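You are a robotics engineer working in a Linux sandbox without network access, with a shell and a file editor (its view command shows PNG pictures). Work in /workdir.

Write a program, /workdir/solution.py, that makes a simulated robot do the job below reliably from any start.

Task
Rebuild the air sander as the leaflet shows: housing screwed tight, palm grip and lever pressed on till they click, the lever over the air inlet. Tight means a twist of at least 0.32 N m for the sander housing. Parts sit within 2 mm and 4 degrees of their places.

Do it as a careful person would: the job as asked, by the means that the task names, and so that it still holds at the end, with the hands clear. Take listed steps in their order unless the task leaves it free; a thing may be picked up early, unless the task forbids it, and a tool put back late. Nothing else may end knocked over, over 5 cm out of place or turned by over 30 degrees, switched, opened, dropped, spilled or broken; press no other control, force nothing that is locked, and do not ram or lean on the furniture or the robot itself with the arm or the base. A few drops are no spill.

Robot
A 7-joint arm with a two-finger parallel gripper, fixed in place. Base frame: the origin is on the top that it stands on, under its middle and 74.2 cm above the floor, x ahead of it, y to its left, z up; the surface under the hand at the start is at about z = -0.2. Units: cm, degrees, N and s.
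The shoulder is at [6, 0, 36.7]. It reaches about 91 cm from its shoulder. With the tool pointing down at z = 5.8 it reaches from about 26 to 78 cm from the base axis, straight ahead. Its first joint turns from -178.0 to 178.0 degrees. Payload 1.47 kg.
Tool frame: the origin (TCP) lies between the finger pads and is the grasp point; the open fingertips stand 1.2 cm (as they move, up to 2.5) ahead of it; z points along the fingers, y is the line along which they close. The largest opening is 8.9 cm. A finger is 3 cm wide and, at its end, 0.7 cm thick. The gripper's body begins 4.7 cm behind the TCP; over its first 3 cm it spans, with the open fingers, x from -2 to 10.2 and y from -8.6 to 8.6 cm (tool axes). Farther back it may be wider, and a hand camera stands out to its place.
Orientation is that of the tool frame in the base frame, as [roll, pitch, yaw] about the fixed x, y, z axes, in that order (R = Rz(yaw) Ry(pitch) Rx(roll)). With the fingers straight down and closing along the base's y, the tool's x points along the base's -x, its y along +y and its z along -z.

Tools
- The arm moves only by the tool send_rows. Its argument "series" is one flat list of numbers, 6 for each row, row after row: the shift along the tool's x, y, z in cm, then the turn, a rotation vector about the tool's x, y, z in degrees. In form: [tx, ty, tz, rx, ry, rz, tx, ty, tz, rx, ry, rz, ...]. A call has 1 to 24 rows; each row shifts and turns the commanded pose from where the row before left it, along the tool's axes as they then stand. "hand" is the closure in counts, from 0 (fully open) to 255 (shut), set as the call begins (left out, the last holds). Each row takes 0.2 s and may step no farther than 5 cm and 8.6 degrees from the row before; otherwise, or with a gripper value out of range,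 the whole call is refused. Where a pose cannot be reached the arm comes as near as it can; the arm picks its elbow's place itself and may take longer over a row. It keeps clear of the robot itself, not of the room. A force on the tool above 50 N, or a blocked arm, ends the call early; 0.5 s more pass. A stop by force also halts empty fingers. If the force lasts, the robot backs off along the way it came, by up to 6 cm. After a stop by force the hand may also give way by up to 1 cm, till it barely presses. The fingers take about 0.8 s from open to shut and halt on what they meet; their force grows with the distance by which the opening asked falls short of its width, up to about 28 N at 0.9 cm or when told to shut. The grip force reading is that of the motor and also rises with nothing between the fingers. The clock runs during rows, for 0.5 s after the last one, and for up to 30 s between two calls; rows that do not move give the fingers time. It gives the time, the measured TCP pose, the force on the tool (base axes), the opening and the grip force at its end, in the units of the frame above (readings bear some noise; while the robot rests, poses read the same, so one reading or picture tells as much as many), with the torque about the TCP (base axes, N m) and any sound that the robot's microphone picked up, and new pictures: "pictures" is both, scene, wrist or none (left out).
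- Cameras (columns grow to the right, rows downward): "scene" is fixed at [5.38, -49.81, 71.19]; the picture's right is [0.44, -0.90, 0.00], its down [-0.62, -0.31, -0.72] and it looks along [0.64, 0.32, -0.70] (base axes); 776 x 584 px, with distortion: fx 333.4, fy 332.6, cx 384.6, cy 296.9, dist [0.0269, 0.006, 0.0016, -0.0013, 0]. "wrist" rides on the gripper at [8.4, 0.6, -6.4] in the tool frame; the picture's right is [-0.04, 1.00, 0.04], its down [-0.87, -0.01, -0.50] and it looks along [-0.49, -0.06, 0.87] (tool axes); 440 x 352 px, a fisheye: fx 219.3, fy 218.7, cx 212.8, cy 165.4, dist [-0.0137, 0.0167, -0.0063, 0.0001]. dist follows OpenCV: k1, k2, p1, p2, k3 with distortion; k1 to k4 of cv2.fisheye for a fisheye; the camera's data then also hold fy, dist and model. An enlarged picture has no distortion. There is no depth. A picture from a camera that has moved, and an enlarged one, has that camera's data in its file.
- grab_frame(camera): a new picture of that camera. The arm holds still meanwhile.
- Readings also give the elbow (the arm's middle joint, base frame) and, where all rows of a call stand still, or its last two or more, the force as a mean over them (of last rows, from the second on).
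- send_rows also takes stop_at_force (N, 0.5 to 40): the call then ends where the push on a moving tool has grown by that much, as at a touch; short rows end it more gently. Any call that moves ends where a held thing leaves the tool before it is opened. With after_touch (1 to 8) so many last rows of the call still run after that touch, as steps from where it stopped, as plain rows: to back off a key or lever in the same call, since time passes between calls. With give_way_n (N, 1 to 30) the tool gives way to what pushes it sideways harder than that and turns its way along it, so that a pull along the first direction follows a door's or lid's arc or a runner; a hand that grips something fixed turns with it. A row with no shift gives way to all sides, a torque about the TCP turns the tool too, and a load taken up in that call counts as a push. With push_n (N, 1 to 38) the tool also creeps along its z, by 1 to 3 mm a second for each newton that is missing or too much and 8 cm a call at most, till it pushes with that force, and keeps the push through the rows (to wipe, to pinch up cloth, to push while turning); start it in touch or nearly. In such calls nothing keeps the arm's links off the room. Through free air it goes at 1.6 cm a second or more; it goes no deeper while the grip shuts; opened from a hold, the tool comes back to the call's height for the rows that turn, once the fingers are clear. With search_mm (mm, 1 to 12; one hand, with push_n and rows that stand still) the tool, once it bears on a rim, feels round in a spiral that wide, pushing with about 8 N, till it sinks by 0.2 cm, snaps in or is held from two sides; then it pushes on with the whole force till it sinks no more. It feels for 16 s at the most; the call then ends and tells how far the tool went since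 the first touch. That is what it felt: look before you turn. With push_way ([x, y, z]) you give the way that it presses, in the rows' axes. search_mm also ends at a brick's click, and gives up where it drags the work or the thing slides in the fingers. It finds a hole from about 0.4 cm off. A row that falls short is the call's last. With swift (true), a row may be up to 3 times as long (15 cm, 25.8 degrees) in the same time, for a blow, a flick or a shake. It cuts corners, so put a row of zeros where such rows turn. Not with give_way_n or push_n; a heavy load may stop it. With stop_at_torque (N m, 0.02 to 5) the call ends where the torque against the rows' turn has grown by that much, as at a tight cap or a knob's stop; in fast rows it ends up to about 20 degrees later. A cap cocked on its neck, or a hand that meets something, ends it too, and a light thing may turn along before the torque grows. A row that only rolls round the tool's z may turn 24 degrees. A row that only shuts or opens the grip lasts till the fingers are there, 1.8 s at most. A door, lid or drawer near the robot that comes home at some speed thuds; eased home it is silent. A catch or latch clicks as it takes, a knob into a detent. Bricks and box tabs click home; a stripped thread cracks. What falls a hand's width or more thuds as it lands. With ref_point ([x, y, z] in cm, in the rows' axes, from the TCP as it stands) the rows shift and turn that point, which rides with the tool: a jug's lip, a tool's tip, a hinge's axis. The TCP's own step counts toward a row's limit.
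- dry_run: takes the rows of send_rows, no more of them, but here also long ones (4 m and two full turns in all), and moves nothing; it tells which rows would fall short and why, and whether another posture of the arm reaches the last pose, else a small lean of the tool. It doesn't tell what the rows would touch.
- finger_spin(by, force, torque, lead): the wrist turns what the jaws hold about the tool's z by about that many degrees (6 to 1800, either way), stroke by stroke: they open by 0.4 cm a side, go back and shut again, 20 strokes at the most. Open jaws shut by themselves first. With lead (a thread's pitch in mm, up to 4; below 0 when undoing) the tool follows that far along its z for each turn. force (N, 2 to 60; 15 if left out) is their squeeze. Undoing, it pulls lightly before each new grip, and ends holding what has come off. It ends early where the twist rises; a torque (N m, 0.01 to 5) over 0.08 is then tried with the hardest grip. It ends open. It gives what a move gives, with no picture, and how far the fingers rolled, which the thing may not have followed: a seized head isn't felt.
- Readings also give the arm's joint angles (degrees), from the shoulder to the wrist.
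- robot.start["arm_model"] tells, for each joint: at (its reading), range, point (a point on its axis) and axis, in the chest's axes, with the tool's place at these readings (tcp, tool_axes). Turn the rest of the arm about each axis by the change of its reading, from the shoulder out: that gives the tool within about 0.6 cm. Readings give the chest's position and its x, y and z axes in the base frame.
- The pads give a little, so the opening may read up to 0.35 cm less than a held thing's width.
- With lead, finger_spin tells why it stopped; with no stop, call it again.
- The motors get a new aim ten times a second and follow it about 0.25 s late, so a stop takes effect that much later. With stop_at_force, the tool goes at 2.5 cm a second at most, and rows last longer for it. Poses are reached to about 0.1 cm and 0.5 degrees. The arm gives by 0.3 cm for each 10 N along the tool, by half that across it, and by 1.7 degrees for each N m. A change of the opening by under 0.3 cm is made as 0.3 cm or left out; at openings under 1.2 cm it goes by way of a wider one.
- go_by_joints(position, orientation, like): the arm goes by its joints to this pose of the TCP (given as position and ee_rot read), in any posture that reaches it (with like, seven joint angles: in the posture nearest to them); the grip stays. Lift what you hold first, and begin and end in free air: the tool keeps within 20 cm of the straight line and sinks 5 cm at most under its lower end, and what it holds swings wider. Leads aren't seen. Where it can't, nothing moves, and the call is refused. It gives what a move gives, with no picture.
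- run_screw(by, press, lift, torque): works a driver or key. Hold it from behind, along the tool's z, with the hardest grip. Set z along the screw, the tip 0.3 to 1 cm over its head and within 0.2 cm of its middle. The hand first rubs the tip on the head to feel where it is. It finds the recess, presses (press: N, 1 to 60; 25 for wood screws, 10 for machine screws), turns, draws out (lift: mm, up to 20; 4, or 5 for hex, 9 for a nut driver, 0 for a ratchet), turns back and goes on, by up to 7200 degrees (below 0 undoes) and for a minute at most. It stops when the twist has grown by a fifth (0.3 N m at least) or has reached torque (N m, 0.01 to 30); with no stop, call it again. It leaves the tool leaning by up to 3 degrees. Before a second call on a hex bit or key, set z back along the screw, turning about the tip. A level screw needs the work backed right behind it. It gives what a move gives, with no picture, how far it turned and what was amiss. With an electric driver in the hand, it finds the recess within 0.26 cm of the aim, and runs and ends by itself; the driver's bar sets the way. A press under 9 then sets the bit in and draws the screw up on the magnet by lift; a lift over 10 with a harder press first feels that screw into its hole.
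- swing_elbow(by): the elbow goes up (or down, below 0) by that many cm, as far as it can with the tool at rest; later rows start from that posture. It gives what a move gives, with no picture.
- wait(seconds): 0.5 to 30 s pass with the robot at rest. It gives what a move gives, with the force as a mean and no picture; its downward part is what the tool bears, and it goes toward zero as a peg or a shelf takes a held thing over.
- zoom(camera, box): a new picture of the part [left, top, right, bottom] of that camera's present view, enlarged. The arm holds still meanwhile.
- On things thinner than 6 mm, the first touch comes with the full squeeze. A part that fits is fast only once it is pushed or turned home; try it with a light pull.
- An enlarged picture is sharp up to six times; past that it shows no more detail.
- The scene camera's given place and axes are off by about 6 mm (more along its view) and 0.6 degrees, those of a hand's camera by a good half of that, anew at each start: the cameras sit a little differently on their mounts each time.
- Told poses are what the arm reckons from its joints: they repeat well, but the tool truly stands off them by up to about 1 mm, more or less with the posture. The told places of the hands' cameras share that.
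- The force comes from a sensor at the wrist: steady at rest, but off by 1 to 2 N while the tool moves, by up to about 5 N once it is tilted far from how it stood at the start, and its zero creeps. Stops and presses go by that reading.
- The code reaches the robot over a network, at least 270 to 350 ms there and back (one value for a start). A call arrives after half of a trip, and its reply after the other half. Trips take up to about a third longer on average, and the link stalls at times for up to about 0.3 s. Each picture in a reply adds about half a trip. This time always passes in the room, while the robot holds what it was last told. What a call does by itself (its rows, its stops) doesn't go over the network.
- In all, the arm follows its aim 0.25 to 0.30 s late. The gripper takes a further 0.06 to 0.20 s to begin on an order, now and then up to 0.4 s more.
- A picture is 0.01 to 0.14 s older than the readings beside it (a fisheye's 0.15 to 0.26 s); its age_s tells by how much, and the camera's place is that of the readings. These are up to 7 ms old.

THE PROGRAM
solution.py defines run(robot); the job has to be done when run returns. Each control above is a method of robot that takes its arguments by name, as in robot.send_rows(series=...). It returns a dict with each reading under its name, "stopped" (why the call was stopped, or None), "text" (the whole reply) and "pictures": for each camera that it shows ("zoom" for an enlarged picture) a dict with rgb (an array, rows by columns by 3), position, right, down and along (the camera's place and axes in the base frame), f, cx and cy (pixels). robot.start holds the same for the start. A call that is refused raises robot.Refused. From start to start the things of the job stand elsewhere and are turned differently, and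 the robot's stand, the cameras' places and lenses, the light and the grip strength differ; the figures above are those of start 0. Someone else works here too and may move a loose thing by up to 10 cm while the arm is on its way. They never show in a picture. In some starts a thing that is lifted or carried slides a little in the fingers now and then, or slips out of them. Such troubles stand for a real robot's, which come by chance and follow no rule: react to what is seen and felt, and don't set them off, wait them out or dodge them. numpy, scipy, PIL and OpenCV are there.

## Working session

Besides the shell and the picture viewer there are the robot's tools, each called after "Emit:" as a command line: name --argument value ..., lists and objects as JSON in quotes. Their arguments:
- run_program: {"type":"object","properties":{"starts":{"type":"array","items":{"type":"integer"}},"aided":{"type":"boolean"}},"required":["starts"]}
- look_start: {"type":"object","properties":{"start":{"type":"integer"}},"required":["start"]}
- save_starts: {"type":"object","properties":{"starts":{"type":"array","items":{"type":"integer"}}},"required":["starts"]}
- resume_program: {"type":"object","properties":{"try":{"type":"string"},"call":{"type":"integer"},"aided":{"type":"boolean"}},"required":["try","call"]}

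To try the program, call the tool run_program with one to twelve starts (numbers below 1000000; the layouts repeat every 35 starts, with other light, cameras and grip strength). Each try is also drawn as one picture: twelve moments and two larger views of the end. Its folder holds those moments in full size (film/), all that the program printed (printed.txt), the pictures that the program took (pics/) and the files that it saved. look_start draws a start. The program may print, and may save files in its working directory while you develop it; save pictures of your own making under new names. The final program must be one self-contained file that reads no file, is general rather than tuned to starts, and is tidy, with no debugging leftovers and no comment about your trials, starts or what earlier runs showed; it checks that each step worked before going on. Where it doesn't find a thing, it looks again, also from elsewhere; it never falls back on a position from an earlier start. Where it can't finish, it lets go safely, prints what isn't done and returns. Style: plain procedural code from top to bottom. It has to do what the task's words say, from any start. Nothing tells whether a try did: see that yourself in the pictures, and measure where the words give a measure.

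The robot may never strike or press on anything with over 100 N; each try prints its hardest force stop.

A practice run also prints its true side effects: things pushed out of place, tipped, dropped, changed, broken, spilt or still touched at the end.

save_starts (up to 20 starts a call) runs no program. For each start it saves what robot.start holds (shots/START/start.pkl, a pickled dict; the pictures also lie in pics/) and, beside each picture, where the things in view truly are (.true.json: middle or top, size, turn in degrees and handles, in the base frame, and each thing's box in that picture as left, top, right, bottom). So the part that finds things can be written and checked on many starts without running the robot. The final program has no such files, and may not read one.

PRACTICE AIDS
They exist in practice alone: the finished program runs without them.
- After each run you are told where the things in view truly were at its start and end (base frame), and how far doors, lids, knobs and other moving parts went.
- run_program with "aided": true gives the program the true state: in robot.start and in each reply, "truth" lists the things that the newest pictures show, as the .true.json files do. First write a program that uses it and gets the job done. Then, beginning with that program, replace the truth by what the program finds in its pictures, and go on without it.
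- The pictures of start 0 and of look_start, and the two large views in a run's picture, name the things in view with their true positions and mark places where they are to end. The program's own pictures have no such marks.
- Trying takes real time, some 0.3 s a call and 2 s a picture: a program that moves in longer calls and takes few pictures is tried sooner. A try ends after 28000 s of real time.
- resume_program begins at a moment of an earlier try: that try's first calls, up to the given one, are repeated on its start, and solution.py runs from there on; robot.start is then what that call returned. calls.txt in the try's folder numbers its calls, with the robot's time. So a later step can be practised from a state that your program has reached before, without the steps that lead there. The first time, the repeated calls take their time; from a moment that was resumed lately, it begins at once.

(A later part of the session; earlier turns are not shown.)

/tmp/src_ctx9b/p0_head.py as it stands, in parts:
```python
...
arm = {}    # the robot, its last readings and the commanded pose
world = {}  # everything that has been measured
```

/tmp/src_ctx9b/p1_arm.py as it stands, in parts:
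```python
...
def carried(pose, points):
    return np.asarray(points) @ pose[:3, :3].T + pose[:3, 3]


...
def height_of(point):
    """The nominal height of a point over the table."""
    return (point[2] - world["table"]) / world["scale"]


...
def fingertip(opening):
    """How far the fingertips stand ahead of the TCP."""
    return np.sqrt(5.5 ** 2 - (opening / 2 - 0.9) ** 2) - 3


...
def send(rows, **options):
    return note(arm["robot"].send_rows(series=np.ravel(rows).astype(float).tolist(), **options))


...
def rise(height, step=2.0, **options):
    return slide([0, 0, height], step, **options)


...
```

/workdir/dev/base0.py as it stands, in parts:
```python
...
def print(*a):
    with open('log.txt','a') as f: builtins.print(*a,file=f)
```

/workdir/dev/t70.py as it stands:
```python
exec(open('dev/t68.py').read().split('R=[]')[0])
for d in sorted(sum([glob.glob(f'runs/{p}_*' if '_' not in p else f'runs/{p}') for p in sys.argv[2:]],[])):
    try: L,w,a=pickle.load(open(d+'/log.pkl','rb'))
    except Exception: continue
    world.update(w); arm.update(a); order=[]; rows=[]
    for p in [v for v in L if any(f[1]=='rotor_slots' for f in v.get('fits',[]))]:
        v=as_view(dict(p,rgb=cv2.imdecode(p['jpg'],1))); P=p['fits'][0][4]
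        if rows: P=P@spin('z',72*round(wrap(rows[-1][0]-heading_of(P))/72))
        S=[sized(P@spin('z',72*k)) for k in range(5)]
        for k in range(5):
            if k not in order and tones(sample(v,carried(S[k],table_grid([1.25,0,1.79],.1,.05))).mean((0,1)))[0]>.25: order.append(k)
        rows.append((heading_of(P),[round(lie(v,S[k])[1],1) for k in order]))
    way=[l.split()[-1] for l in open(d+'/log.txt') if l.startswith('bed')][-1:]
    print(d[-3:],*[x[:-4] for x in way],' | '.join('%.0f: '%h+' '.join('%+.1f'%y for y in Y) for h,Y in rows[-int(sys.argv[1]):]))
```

View /workdir/v/a.png

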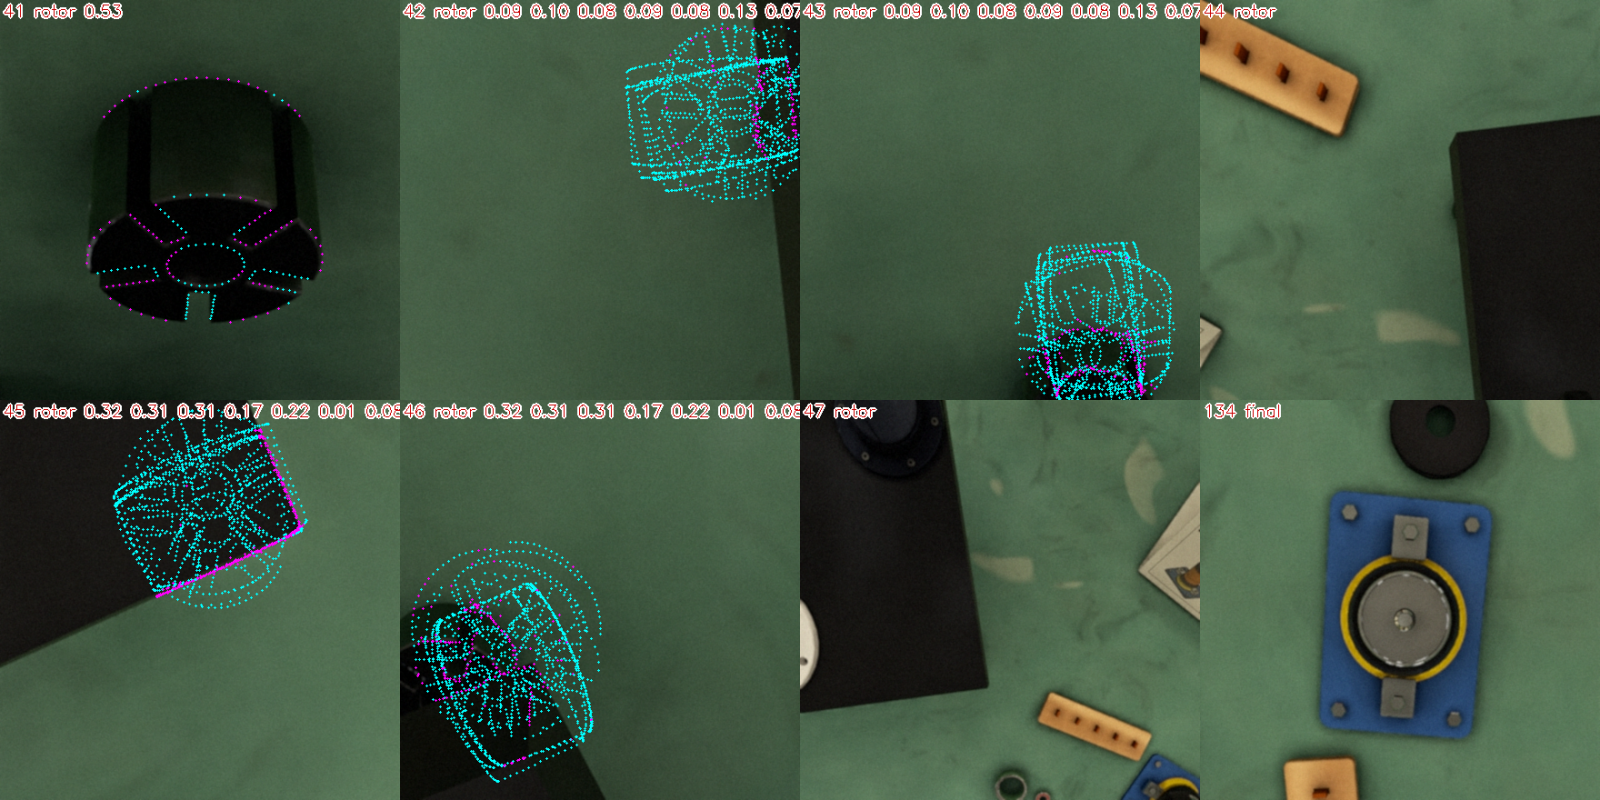

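```bash
cd /workdir && python3 dev/t70.py 9 036 041 042 043 044 048 049 058 059 > /tmp/yaw.txt; python3 - <<'E'
import numpy as np
A={}
pairs=[]
for l in open('/tmp/yaw.txt'):
    rows=[[float(x) for x in r.split(':')[1].split()] for r in l.split('|') if ':' in r]
    by={}
    for r in rows:
        if len(r)==5: by.setdefault(5,r)
        else: by[len(r)]=r
    for k in (2,3,4,5):
        if k in by and k-1 in by: A.setdefault(k,[]).append((max(map(abs,by[k-1])),max(map(abs,by[k])),max(map(abs,by[k][:-1])),abs(by[k][-1])))
for k,a in A.items():
    a=np.array(a); g=a[a[:,0]<2.2]
    print(k,len(a),'all >3/3.5/4',[int((a[:,1]>t).sum()) for t in (3,3.5,4)],'others',[int((a[:,2]>t).sum()) for t in (3,3.5,4)],'new',[int((a[:,3]>t).sum()) for t in (3,3.5,4)],'| good before',len(g),[int((g[:,1]>t).sum()) for t in (3,3.5,4)])
E
cat src/x_vanes.py; cat > /tmp/b5.py <<'E'
tip=[0,0,fingertip(2.4)]
for step in (0.25,0.25,0.5,0.5,0.1,0.1):
    way=(7.48-height_of(carried(arm['pose'],tip)))*world['scale']; n=int(np.ceil(-way/step))
    r=send([[0,0,-way/n,0,0,0]]*n,stop_at_force=3); print(step,r['position'],r['ft_force'],r['stopped'][:70])
    arm['aim']=arm['pose']; rise(1.5)
E
python3 dev/res.py 061_start437 /tmp/b5.py
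```

```text
2 92 all >3/3.5/4 [0, 0, 0] others [0, 0, 0] new [0, 0, 0] | good before 84 [0, 0, 0]
3 95 all >3/3.5/4 [9, 3, 1] others [5, 3, 1] new [4, 0, 0] | good before 80 [7, 2, 0]
4 98 all >3/3.5/4 [6, 3, 0] others [4, 1, 0] new [2, 2, 0] | good before 73 [3, 3, 0]
5 99 all >3/3.5/4 [21, 15, 13] others [14, 11, 11] new [7, 4, 2] | good before 70 [12, 9, 8]
# ---- practice only: stops after the vanes
def _run(robot):
    arm['tag']='finding'
    if not get_ready(robot): return
    for n,f in (("lower end plate", lambda: fit_disc("lower plate", TOUCH)),("rotor", lambda: fit_disc("rotor", TOUCH, bearing(world["foot"]) + np.arange(36, 360, 72))),("cylinder", lambda: fit_disc("cylinder", TOUCH)),("vanes", fit_vanes)):
        log('=====',n); arm['tag']=n
        if not f(): print('failed',n); return
1940 lines
3326076
```

Emit:
resume_program --try "061_start437" --call 513

```text
start 437: the program ran to its end; ended at 886 s after 12 calls; force stops 0; side effects: none; picture: runs/062_start437/film.png
truly, at the start (base frame, cm): large bearing middle [34.0, 21.0, 0.4], turned 173.0 degrees; lower end plate middle [58.1, 52.4, 0.7], turned 49.0 degrees; slotted rotor middle [36.6, 44.1, 0.9], turned 150.0 degrees; motor cylinder middle [39.0, 24.2, 0.9], turned -96.0 degrees; upper end plate middle [55.1, 21.2, 0.5], turned 163.0 degrees; small bearing middle [52.0, 39.8, 0.4], turned 44.0 degrees; sander housing middle [20.3, 11.0, 2.0], turned -127.0 degrees; palm grip middle [42.6, 49.8, 0.5], turned -146.0 degrees; throttle lever middle [50.2, 8.8, 0.4], turned -86.0 degrees
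truly, at the end (base frame, cm): lower end plate middle [48.9, 30.4, 4.9], turned 43.0 degrees; motor cylinder middle [48.9, 30.4, 6.3], turned -123.0 degrees; upper end plate middle [48.9, 30.4, 7.6], turned 172.0 degrees; small bearing middle [52.0, 39.8, 0.4], turned 44.0 degrees; sander housing middle [20.3, 11.0, 2.0], turned -127.0 degrees; palm grip middle [42.6, 49.8, 0.5], turned -146.0 degrees; throttle lever middle [50.2, 8.8, 0.4], turned -86.0 degrees; vane holder middle [36.9, 39.3, 0.4], turned -164.0 degrees; leaflet middle [66.5, 5.6, 13.1], turned -126.0 degrees
0.25 [48.93, 30.44, 10.74] [0.0, -0.4, 0.1] stopped in row 8: the force on the tool changed by as much as was aske
0.25 [48.93, 30.43, 10.74] [-0.2, -0.5, 0.6] stopped in row 9: the force on the tool changed by as much as was aske
0.5 [48.9, 30.41, 10.76] [-0.3, -0.5, 0.5] stopped in row 5: the force on the tool changed by as much as was aske
0.5 [48.93, 30.43, 10.76] [0.0, -0.3, 0.2] stopped in row 5: the force on the tool changed by as much as was aske
0.1 [48.96, 30.45, 10.75] [-0.3, -0.5, 0.4] stopped in row 17: the force on the tool changed by as much as was ask
0.1 [48.91, 30.43, 10.77] [0.1, -0.3, -0.1] stopped in row 17: the force on the tool changed by as much as was ask
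```

```bash
cd /workdir && ls && wc -l src/*.py && cat src/p6_job.py
```

```text
build.py
dev
ed.py
last.sh
lg.sh
pics
runs
s.sh
sheet.py
shots
solution.py
src
start0
v
   49 src/dev.py
   82 src/p0_head.py
  289 src/p1_arm.py
  245 src/p2_cam.py
  172 src/p3_room.py
  358 src/p4_parts.py
  287 src/p5_handle.py
  458 src/p6_job.py
   28 src/x_collect.py
   64 src/x_drop.py
    7 src/x_house.py
   22 src/x_slip.py
    7 src/x_vanes.py
 2068 total
# ---------------------------------------------------------------- putting parts on the work

def sink_to(point, height, step, force):
    """Lowers the tool till a point of its frame is at a nominal height, or till it touches."""
    way = (height - height_of(carried(arm["pose"], point))) * world["scale"]
    rise(way, step, stop_at_force=force)
    return height_of(carried(arm["pose"], point))


def line_up(point, target):
    """Brings a point of the tool's frame down to a target, taking out the arm's lag on the way."""
    for height, gain in ((0.9, 1), (0.45, 0.7), (0, 0.7)):
        miss = target + [0, 0, height] - carried(arm["pose"], point)
        if not slide(miss * [gain, gain, 1], 0.5, stop_at_force=5):
            break
    log("lined up", 10 * (target - carried(arm["pose"], point)))  #D


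def check_hold(name, held):
    """Measures how the part sits between the fingers. None if it does not sit fit to be put in."""
    pose = levelled(arm["pose"] @ shift(0, -key_point(name, held)[1], 0) @ held)
    if name in ("vane", "housing"):  # they go in deep enough for a slide not to matter
        return inv(arm["pose"]) @ pose
    found, now = measure(name, [part_view(name, pose)], [pose], (0.1, 0.1, 0.05, 0.5, 0.5, 10))
    log("in hand", name, found, "d", np.round(10 * (inv(arm["pose"]) @ (now - pose))[:3, 3], 1), "axis",  #D
        np.degrees((inv(arm["pose"]) @ now)[:2, 2]).round(1), _err(name, now))  #D
    return inv(arm["pose"]) @ now if found > (0.25 if name == "lever" else 0.42) and lean(now) < 4 else None


def insert(name, held, home):
    """Lowers the held part onto the work and feels around if it catches. True if it went in."""
    seat, key = SEATS[name], key_point(name, held)
    target = np.r_[key_point(name, home)[:2], on_shaft(seat.meets + 0.3)[2, 3]]
    for aside in FEELING:
        line_up(key, target + arm["aim"][:3, :2] @ aside)
        height = sink_to(key, seat.entered - 0.25, 0.2, 4)
        if height > seat.entered and name != "vane" and holding(width_of(name)):
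            send(np.zeros((2, 6)), push_n=8, search_mm=4)
            log("EV feel", round(height, 2))  #D
            height = height_of(carried(arm["pose"], key))
        if height < seat.entered:
            height = sink_to(key, seat.home - 0.1, 0.25, 7 if "bearing" in name else 3)
        log("insert", name, height, aside)  #D
        if height < seat.entered or not holding(width_of(name)):
            return holding(width_of(name))
        if not lift_to(target[2] + key[2] + 1.3):
            return True
    return False


def measure_rotor(heading, turns):
    """A picture of the fitted rotor, the share of its edges that was found, and its pose."""
    rotor = on_shaft(SEATS["rotor"].home, heading)
    view, spread = part_view("rotor", rotor), (0.05, 0.05, 0.003, 0.05, 0.05, 20)
    return view, *measure("rotor", [view], variants(rotor, turns), spread, (7, 4, 3, 2))


def square_vanes(key):
    """Sets all vanes square to their slots, by the one that is held at a point of the tool's frame.

    The others keep their direction while the rotor turns, till they jam askew; so it turns the rotor
    that far, and back by their play. Then it is itself turned to its slot.
    """
    way, shaft = np.copysign(1, arm["joints"][6]), carried(inv(arm["pose"]), world["foot"]) * [1, 1, 0]
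    send([[0, 0, 0, 0, 0, -2 * way]] * 7, ref_point=shaft.tolist())
    goal = carried(arm["pose"] @ shift(*shaft) @ spin("z", VANE_PLAY * way), key - shaft)
    send([[0, 0, 0, 0, 0, way]] * 5, ref_point=shaft.tolist())
    arm["aim"] = arm["pose"]
    for _ in range(5):
        miss = (goal - carried(arm["pose"], key)) * [1, 1, 0]
        if norm(miss) > 0.02:
            slide(0.7 * miss)
        log("bed", way * wrap(direction(carried(arm["pose"], key) - world["foot"]) - direction(goal - world["foot"])), way)  #D
    for _ in range(3):
        outward = heading_of(arm["pose"]) + 180
        _, found, rotor = measure_rotor(outward, (0, 4, -4))
        askew = wrap(outward - heading_of(rotor))
        log("square", found, askew)  #D
        if found < 0.45 or not 1 < abs(askew) < 7:
            break
        send([[0, 0, 0, 0, 0, 0.7 * askew]])
        arm["aim"] = arm["pose"]


def bed_vane(held, home, last):
    """Takes the held vane to the root of its slot. The last one also squares the others."""
    free = arm["force"]
    slide(0.1 * home[:3, 0] + [0, 0, 0.06], 0.06)
    slide(0.025 * (arm["force"] - free) * [1, 1, 0])
    if last:
        square_vanes(key_point("vane", held))


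def bring(name, poses, homes):
    """Takes a part from one of its poses to one of its homes, and lets go there.

    True if it went in, False if not, and None if there is no upright grasp for it.
    """
    plan = plan_transfer(name, poses, homes)
    if plan is None:
        return None
    pose, grasp, home, tool = plan
    held = pick_up(name, pose, grasp, opening_for(width_of(name)))
    if held is None:
        return False
    hover = above(tool, (max(SEATS[name].meets, SHAFT_TOP) - SEATS[name].home) * world["scale"] + 2)
    arrived = travel(hover)
    sits = check_hold(name, held) if arrived and holding(width_of(name)) else None
    done = sits is not None and insert(name, sits, home)
    world["fallen"].add(name)
    if done:
        if name == "vane":
            bed_vane(sits, home, last=len(homes) == 1)
        let_go(0.6 if name == "vane" else 1.0)
        world["parts"][name] = home
    if arrived:
        lift_to(hover[2, 3])
    if not dropped(name):
        log("EV aside")  #D
        set_down(name, held, free_places(name, levelled(pose)))
    return done


def advance(name, homes):
    """Finds a part and puts it on the work, or first makes it handy.

    True if it is in, False if not yet, and None if nothing more can be done.
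    """
    pose = locate(name)
    if pose is None:
        return None
    if on_work(name, pose):
        log("EV onwork")  #D
        return True
    done = bring(name, [pose], homes) if lean(pose) < 3 and height_of(pose[:3, 3]) < 0.3 else None
    if done is not None:
        return done
    shifted = tip_up(name, pose) if lean(pose) > 45 else move_part(name, pose, free_places(name, pose))
    return False if shifted else None


def put_on(name, homes):
    for attempt in range(14):
        done = advance(name, homes)
        if done is not False:
            break
        if attempt > 1:
            world["fallen"].add(name)
    world["loose"].discard(name)
    world["blocks"].pop(name, None)
    return bool(done)


def clicked():
    return "snap" in arm["heard"] or "click" in arm["heard"]


def press(name, force, heading=None):
    """Pushes a part with the fingertips till it clicks, or bears that force at home.

    Gives by how much its top then stands proud.
    """
    seat = SEATS[name]
    top, tip = seat.home + PARTS[name].height, [0, 0, fingertip(seat.astride)]
    start = on_shaft(max(top + 0.6, SHAFT_TOP + 0.9))
    heading = bearing(world["foot"]) if heading is None else heading
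    if not travel(above(start, tip[2] + 1.3) @ pointing_down(heading), WORK):
        return np.inf
    set_opening(seat.astride)
    line_up(tip, start[:3, 3])
    unloaded = arm["aim"]
    proud = sink_to(tip, top - 0.6, 0.25, 3) - top
    for _ in range(32):
        log("press", name, proud, arm["force"])  #D
        if proud > 0.12:
            force = np.clip(arm["force"][2] + 5, force, FIRM_PUSH)
        if clicked() or proud < -0.4 or arm["force"][2] > force:
            break
        if not slide([*0.015 * arm["force"][:2], -0.3], 0.15):
            force = TOUCH  # it has borne more than enough
        proud = height_of(carried(arm["pose"], tip)) - top
    slide([*(unloaded - arm["aim"])[:2, 3], (arm["pose"] - arm["aim"])[2, 3] + 0.2], 0.5)
    rise(unloaded[2, 3] + 1.5 - arm["aim"][2, 3], 1)
    return proud


def grip_on_work(name, height):
    """Grips a part on the work, with the wrist free for half a turn. False if the hand did not get there."""
    hover = above(working_grasps(name, on_shaft(height))[0], 2.8)
    hover[:3, :3] = pointing_down(bearing(world["foot"]) + 90)[:3, :3]
    set_opening(opening_for(width_of(name)))
    if not travel(hover, WORK) or not slide((above(hover, -2.8) - arm["pose"])[:3, 3], 0.5, stop_at_force=8):
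        rise(3)
        return False
    arm["idle twist"] = arm["twist"]
    send(np.zeros((3, 6)), hand=255)
    return True


def unwind():
    """Lets go of the part on the work and turns the wrist back over it."""
    turned = 90 + wrap(bearing(world["foot"]) - heading_of(arm["pose"]))
    log("turned", turned)  #D
    let_go()
    rise(2.8)
    send([[0, 0, 0, 0, 0, -turned / 12]] * 12)


def fit_part(name, homes, force, heading=None):
    """Puts a part on the work and makes sure by touch that it is home."""
    arm["heard"] = ""
    for _ in range(3):
        if not put_on(name, homes):
            return False
        proud = press(name, force, heading)
        for _ in range(2):
            if proud > 0.07 and not clicked():
                proud = press(name, FIRM_PUSH, heading)
        log("RESULT", name, proud, arm["heard"])  #D
        if proud > -0.4:
            return proud < 0.2
    return False


def fit_disc(name, force, headings=range(0, 360, 10)):
    """Puts a round part of the motor on the shaft."""
    done = fit_part(name, [on_shaft(SEATS[name].home, heading) for heading in headings], force)
    block_work(2.4, SEATS[name].home + PARTS[name].height)
    return done


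def slid_out(view, slot):
    """How far the vane in a slot stands from its root."""
    warmth = sample(view, carried(slot, table_grid([1.1, 0, 1.79], 0.7, 0.02)[20:-20])) @ WARM
    return 0.02 * ndimage.center_of_mass(ramp(warmth / warmth.max(), 0.5, 0.8))[1] - 0.7


def rotor_slots():
    """The directions of the rotor's empty slots, and how far at most a vane has slid outward.

    None if the rotor cannot be made out. A vane that lies across a slot does not fill it.
    """
    if not look_down_on(middle_of("rotor", on_shaft(SEATS["rotor"].home)), 18):
        return None, 0
    view, found, rotor = measure_rotor(0, range(0, 72, 6))
    turns = np.arange(0, 360, 72)
    slots = sized(np.array(variants(rotor, turns)))
    middle, *beside = tones(np.mean([[sample(view, carried(slot, table_grid([*point, 1.79], 0.1, 0.05)))
                                      for slot in slots]
                                     for point in ((1.25, 0), (1.12, -0.38), (1.12, 0.38))], (2, 3)))[0]
    filled = (middle > 0.25) & (np.max(beside, 0) < 0.25)
    slid = max((slid_out(view, slot) for slot in slots[filled]), default=0)
    log("slots", found, heading_of(rotor), 10 * (rotor - on_shaft(5.28))[:3, 3], middle, np.max(beside), slid)  #D
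    return heading_of(rotor) + turns[~filled] if found > 0.45 else None, slid


def seat_vanes(slid):
    """Turns the cylinder, if need be, till its narrow side has pushed every vane back into its slot."""
    for _ in range(4):
        if slid > 0.17 and grip_on_work("cylinder", SEATS["cylinder"].home):
            log("EV cam")  #D
            rise(0.1)  # off the lower plate, which would turn along
            send(HALF_TURN, stop_at_torque=0.15)
            unwind()
            slid = rotor_slots()[1]
    return slid < 0.22


def standing_vanes(holder):
    """The poses of the vanes in the holder. From above, each is a stripe redder than the wood beside it."""
    poses = []
    for along in np.arange(-2, 3) * VANE_PITCH:
        patch = carried(sized(holder), table_grid([along, 0, 2.08], 0.7, 0.05)[10:19])
        red, _, light = tones(sample(world["steep view"], patch).mean(0))
        tone, world["wood"] = red + 0.3 * light, red.min()
        if (tone[8:-8] - np.maximum(tone[:-16], tone[16:])).max() > 0.07:
            pocket = carried(sized(holder), [along, 0, 0.29])
            poses.append(shift(*pocket) @ spin("z", heading_of(holder) + 90))
    log("vanes", len(poses))  #D
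    return poses


def fit_vanes():
    """Fills the rotor's five slots. A vane that has left the holder is tried first."""
    world["loose"].discard("vane")
    for _ in range(40):
        slots, slid = rotor_slots()
        if slots is None or not len(slots):
            world["blocks"].pop("vanes", None)
            return slots is not None and seat_vanes(slid)
        homes = [on_shaft(SEATS["vane"].home, slot + 180) @ shift(-1.16 * world["scale"], 0, 0)
                 for slot in slots]
        holder = locate("holder")
        poses = [] if holder is None else standing_vanes(holder)
        world["blocks"]["vanes"] = [block_at(pose, 0.4, 0.15, 0, 2.1) for pose in poses]
        stray = len(poses) < len(slots) and (arm["misses"] < 4 or not poses)
        if stray and advance("vane", homes) is not None:
            continue
        if not poses:
            return False
        if bring("vane", poses, homes) is None:
            world.setdefault("holder's place", holder)
            ends = [[inv(holder) @ working_grasps("vane", pose @ spin("z", turn))[0] for turn in (0, 180)]
                    for pose in (poses[0], poses[-1])]
            if not move_part("holder", holder, free_places("holder", holder), ends):
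                return False
    return False


def return_holder():
    """Puts the holder back if it had to be moved into reach."""
    place = world.get("holder's place")
    nearby = np.vstack([[0, 0, 0], *(circle(radius, 0, count=8)[:, :3] for radius in (1.5, 3))])
    for attempt in range(0 if place is None else 4):
        pose = locate("holder")
        if pose is None:
            return False
        askew = wrap(heading_of(pose) - heading_of(place), 180 if attempt else 360)
        if norm((pose - place)[:3, 3]) < 3.6 and abs(askew) < 20:
            return True
        places = [shift(*point) @ spin("z", heading_of(pose) - askew) for point in place[:3, 3] + nearby]
        move_part("holder", pose, np.array(places), insist=attempt < 2)
    return place is None


def find_inlet():
    """Notes the direction of the fitted housing's inlet. False if it cannot be made out."""
    housing = on_shaft(SEATS["housing"].home)
    for apart in (0, 8):
        look_down_on(middle_of("housing", housing), 26, apart)
        view = part_view("housing", housing)
        ring = carried(sized(housing), circle(3.4, 4.8, count=360)[None, :, :3])
        rough = ndimage.gaussian_filter1d(tones(sample(view, ring))[0][0], 9, mode="wrap").argmax()
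        found, pose = measure("housing", [view], [housing @ spin("z", rough)],
                              (0.05, 0.05, 0.01, 0.1, 0.1, 5), (6, 4, 2))
        log("inlet", found, rough, heading_of(pose), _err("housing", pose))  #D
        if found > 0.35:
            world["inlet"] = heading_of(pose)
            block_work(2.75, SEATS["lever"].home)
            world["blocks"]["work"].append(block_at(sized(pose) @ shift(4.3, 0, 0), 1.6, 0.9, 0, 8.8))
            return True
    return False


def tighten():
    """Turns the gripped housing by half a turn, or till it is tight. Gives the greatest twist felt."""
    idle = arm["idle twist"]
    tightening = send(HALF_TURN, push_n=4, stop_at_torque=0.15)["stopped"]
    twist = arm["twist"] - idle
    for _ in range(18):
        if not (tightening or twist > 0.12) or abs(twist) >= AMPLY_TIGHT:
            break
        send([[0, 0, 0, 0, 0, 2], np.zeros(6)])
        twist = max(twist, arm["twist"] - idle)
    log("stroke", 0, twist, tightening)  #D
    return twist


def screw_housing():
    """Puts the housing over the motor and turns it till it is tight and down."""
    if not put_on("housing", [on_shaft(SEATS["housing"].home, turn) for turn in range(0, 360, 2)]):
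        return False
    block_work(6, 11.5)
    for stroke in range(14):
        if not grip_on_work("housing", max(3.85 - 0.075 * stroke, SEATS["housing"].home)):
            return False
        twist = tighten()
        unwind()
        if twist > TIGHT:
            break
    rise(5)
    proud = press("housing", TOUCH)
    log("RESULT housing", proud, twist)  #D
    return twist > TIGHT and abs(proud) < 0.2 and find_inlet()


def fit_palm_grip():
    homes = [on_shaft(SEATS["palm grip"].home, heading) for heading in range(0, 360, 10)]
    return fit_part("palm grip", homes, FIRM_PUSH) and clicked()


def fit_lever():
    """Presses the lever on with its thin end over the inlet."""
    home = on_shaft(SEATS["lever"].home, world["inlet"]) @ shift(-SOCKET * world["scale"], 0, 0)
    outward = bearing(world["foot"])
    return fit_part("lever", [home], FIRM_PUSH, outward + wrap(world["inlet"] - outward, 180)) and clicked()


# ---------------------------------------------------------------- the job

def get_ready(robot):
    """Finds and measures the fixture, the parts and what stands around them."""
    start = robot.start
    arm.update(robot=robot, model=start["arm_model"], chest=start["chest position"], heard="", load=[],
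               misses=0)
    arm["shoulder"] = np.add(arm["chest"], arm["model"]["point"][0])
    note(start)
    arm["lens"] = as_view(start["pictures"]["wrist"])
    arm.update(aim=arm["pose"], camera=inv(arm["pose"]) @ arm["lens"]["told"])
    stand = [(0, 4, 0, 14.3, 17.3, 0, 10), (*arm["shoulder"][:2], 0, 0, 0, 6.5, 43)]
    world.clear()
    world.update(mount=np.eye(4), table=0.0, scale=1.05, blocks={"stand": stand}, parts={},
                 loose=set(PARTS), fallen={"vane"}, green=TABLE_TONES, wood=WOOD_REDNESS)
    rise(max(0, 42 - arm["aim"][2, 3]), 4)
    slide(carried(spin("z", bearing(arm["aim"][:3, 3])), [max(0, 42 - reach(arm["aim"][:3, 3])), 0, 0]), 4)
    world["foot"] = find_fixture(start["pictures"]["scene"])
    if world["foot"] is None:
        return False
    wide, close = survey(world["foot"])
    block_work(4, 10)
    map_room(wide)
    if not measure_fixture(world["foot"]) or not touch_shaft():
        return False
    block_work(2.4, SEATS["large bearing"].home)
    block_plate(close[-1][0])
    take_stock(close)
    map_room(wide)
    return True


def run(robot):
    arm["tag"] = "finding"  #D
    if not get_ready(robot):
        print("Nothing is done: the fixture could not be found and measured.")
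        return
    steps = {
        "large bearing": lambda: fit_disc("large bearing", 15),
        "lower end plate": lambda: fit_disc("lower plate", TOUCH),
        "rotor": lambda: fit_disc("rotor", TOUCH, bearing(world["foot"]) + np.arange(36, 360, 72)),
        "cylinder": lambda: fit_disc("cylinder", TOUCH),
        "vanes": fit_vanes,
        "upper end plate": lambda: fit_disc("upper plate", TOUCH),
        "small bearing": lambda: fit_disc("small bearing", 15),
        "housing": screw_housing,
        "palm grip": fit_palm_grip,
        "lever": fit_lever,
    }
    left = list(steps)
    try:
        for name, step in steps.items():
            log("=====", name); arm["tag"] = name  #D
            if not step():
                break
            left.remove(name)
        log("===== end"); arm["tag"] = "end"  #D
        if not return_holder():
            left.append("putting the vane holder back")
    except robot.Refused as refusal:
        print("The robot refused a call:", refusal)
        if arm["load"]:
            rise(-hand_height(arm["pose"], arm["width"]), 0.5, stop_at_force=3)
        let_go()
        rise(HOVER)
    look_down_on(world["foot"], SURVEY_DISTANCE)
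    print("Not done: " + ", ".join(left) if left else "The sander is rebuilt.")
    _final()  #D
```

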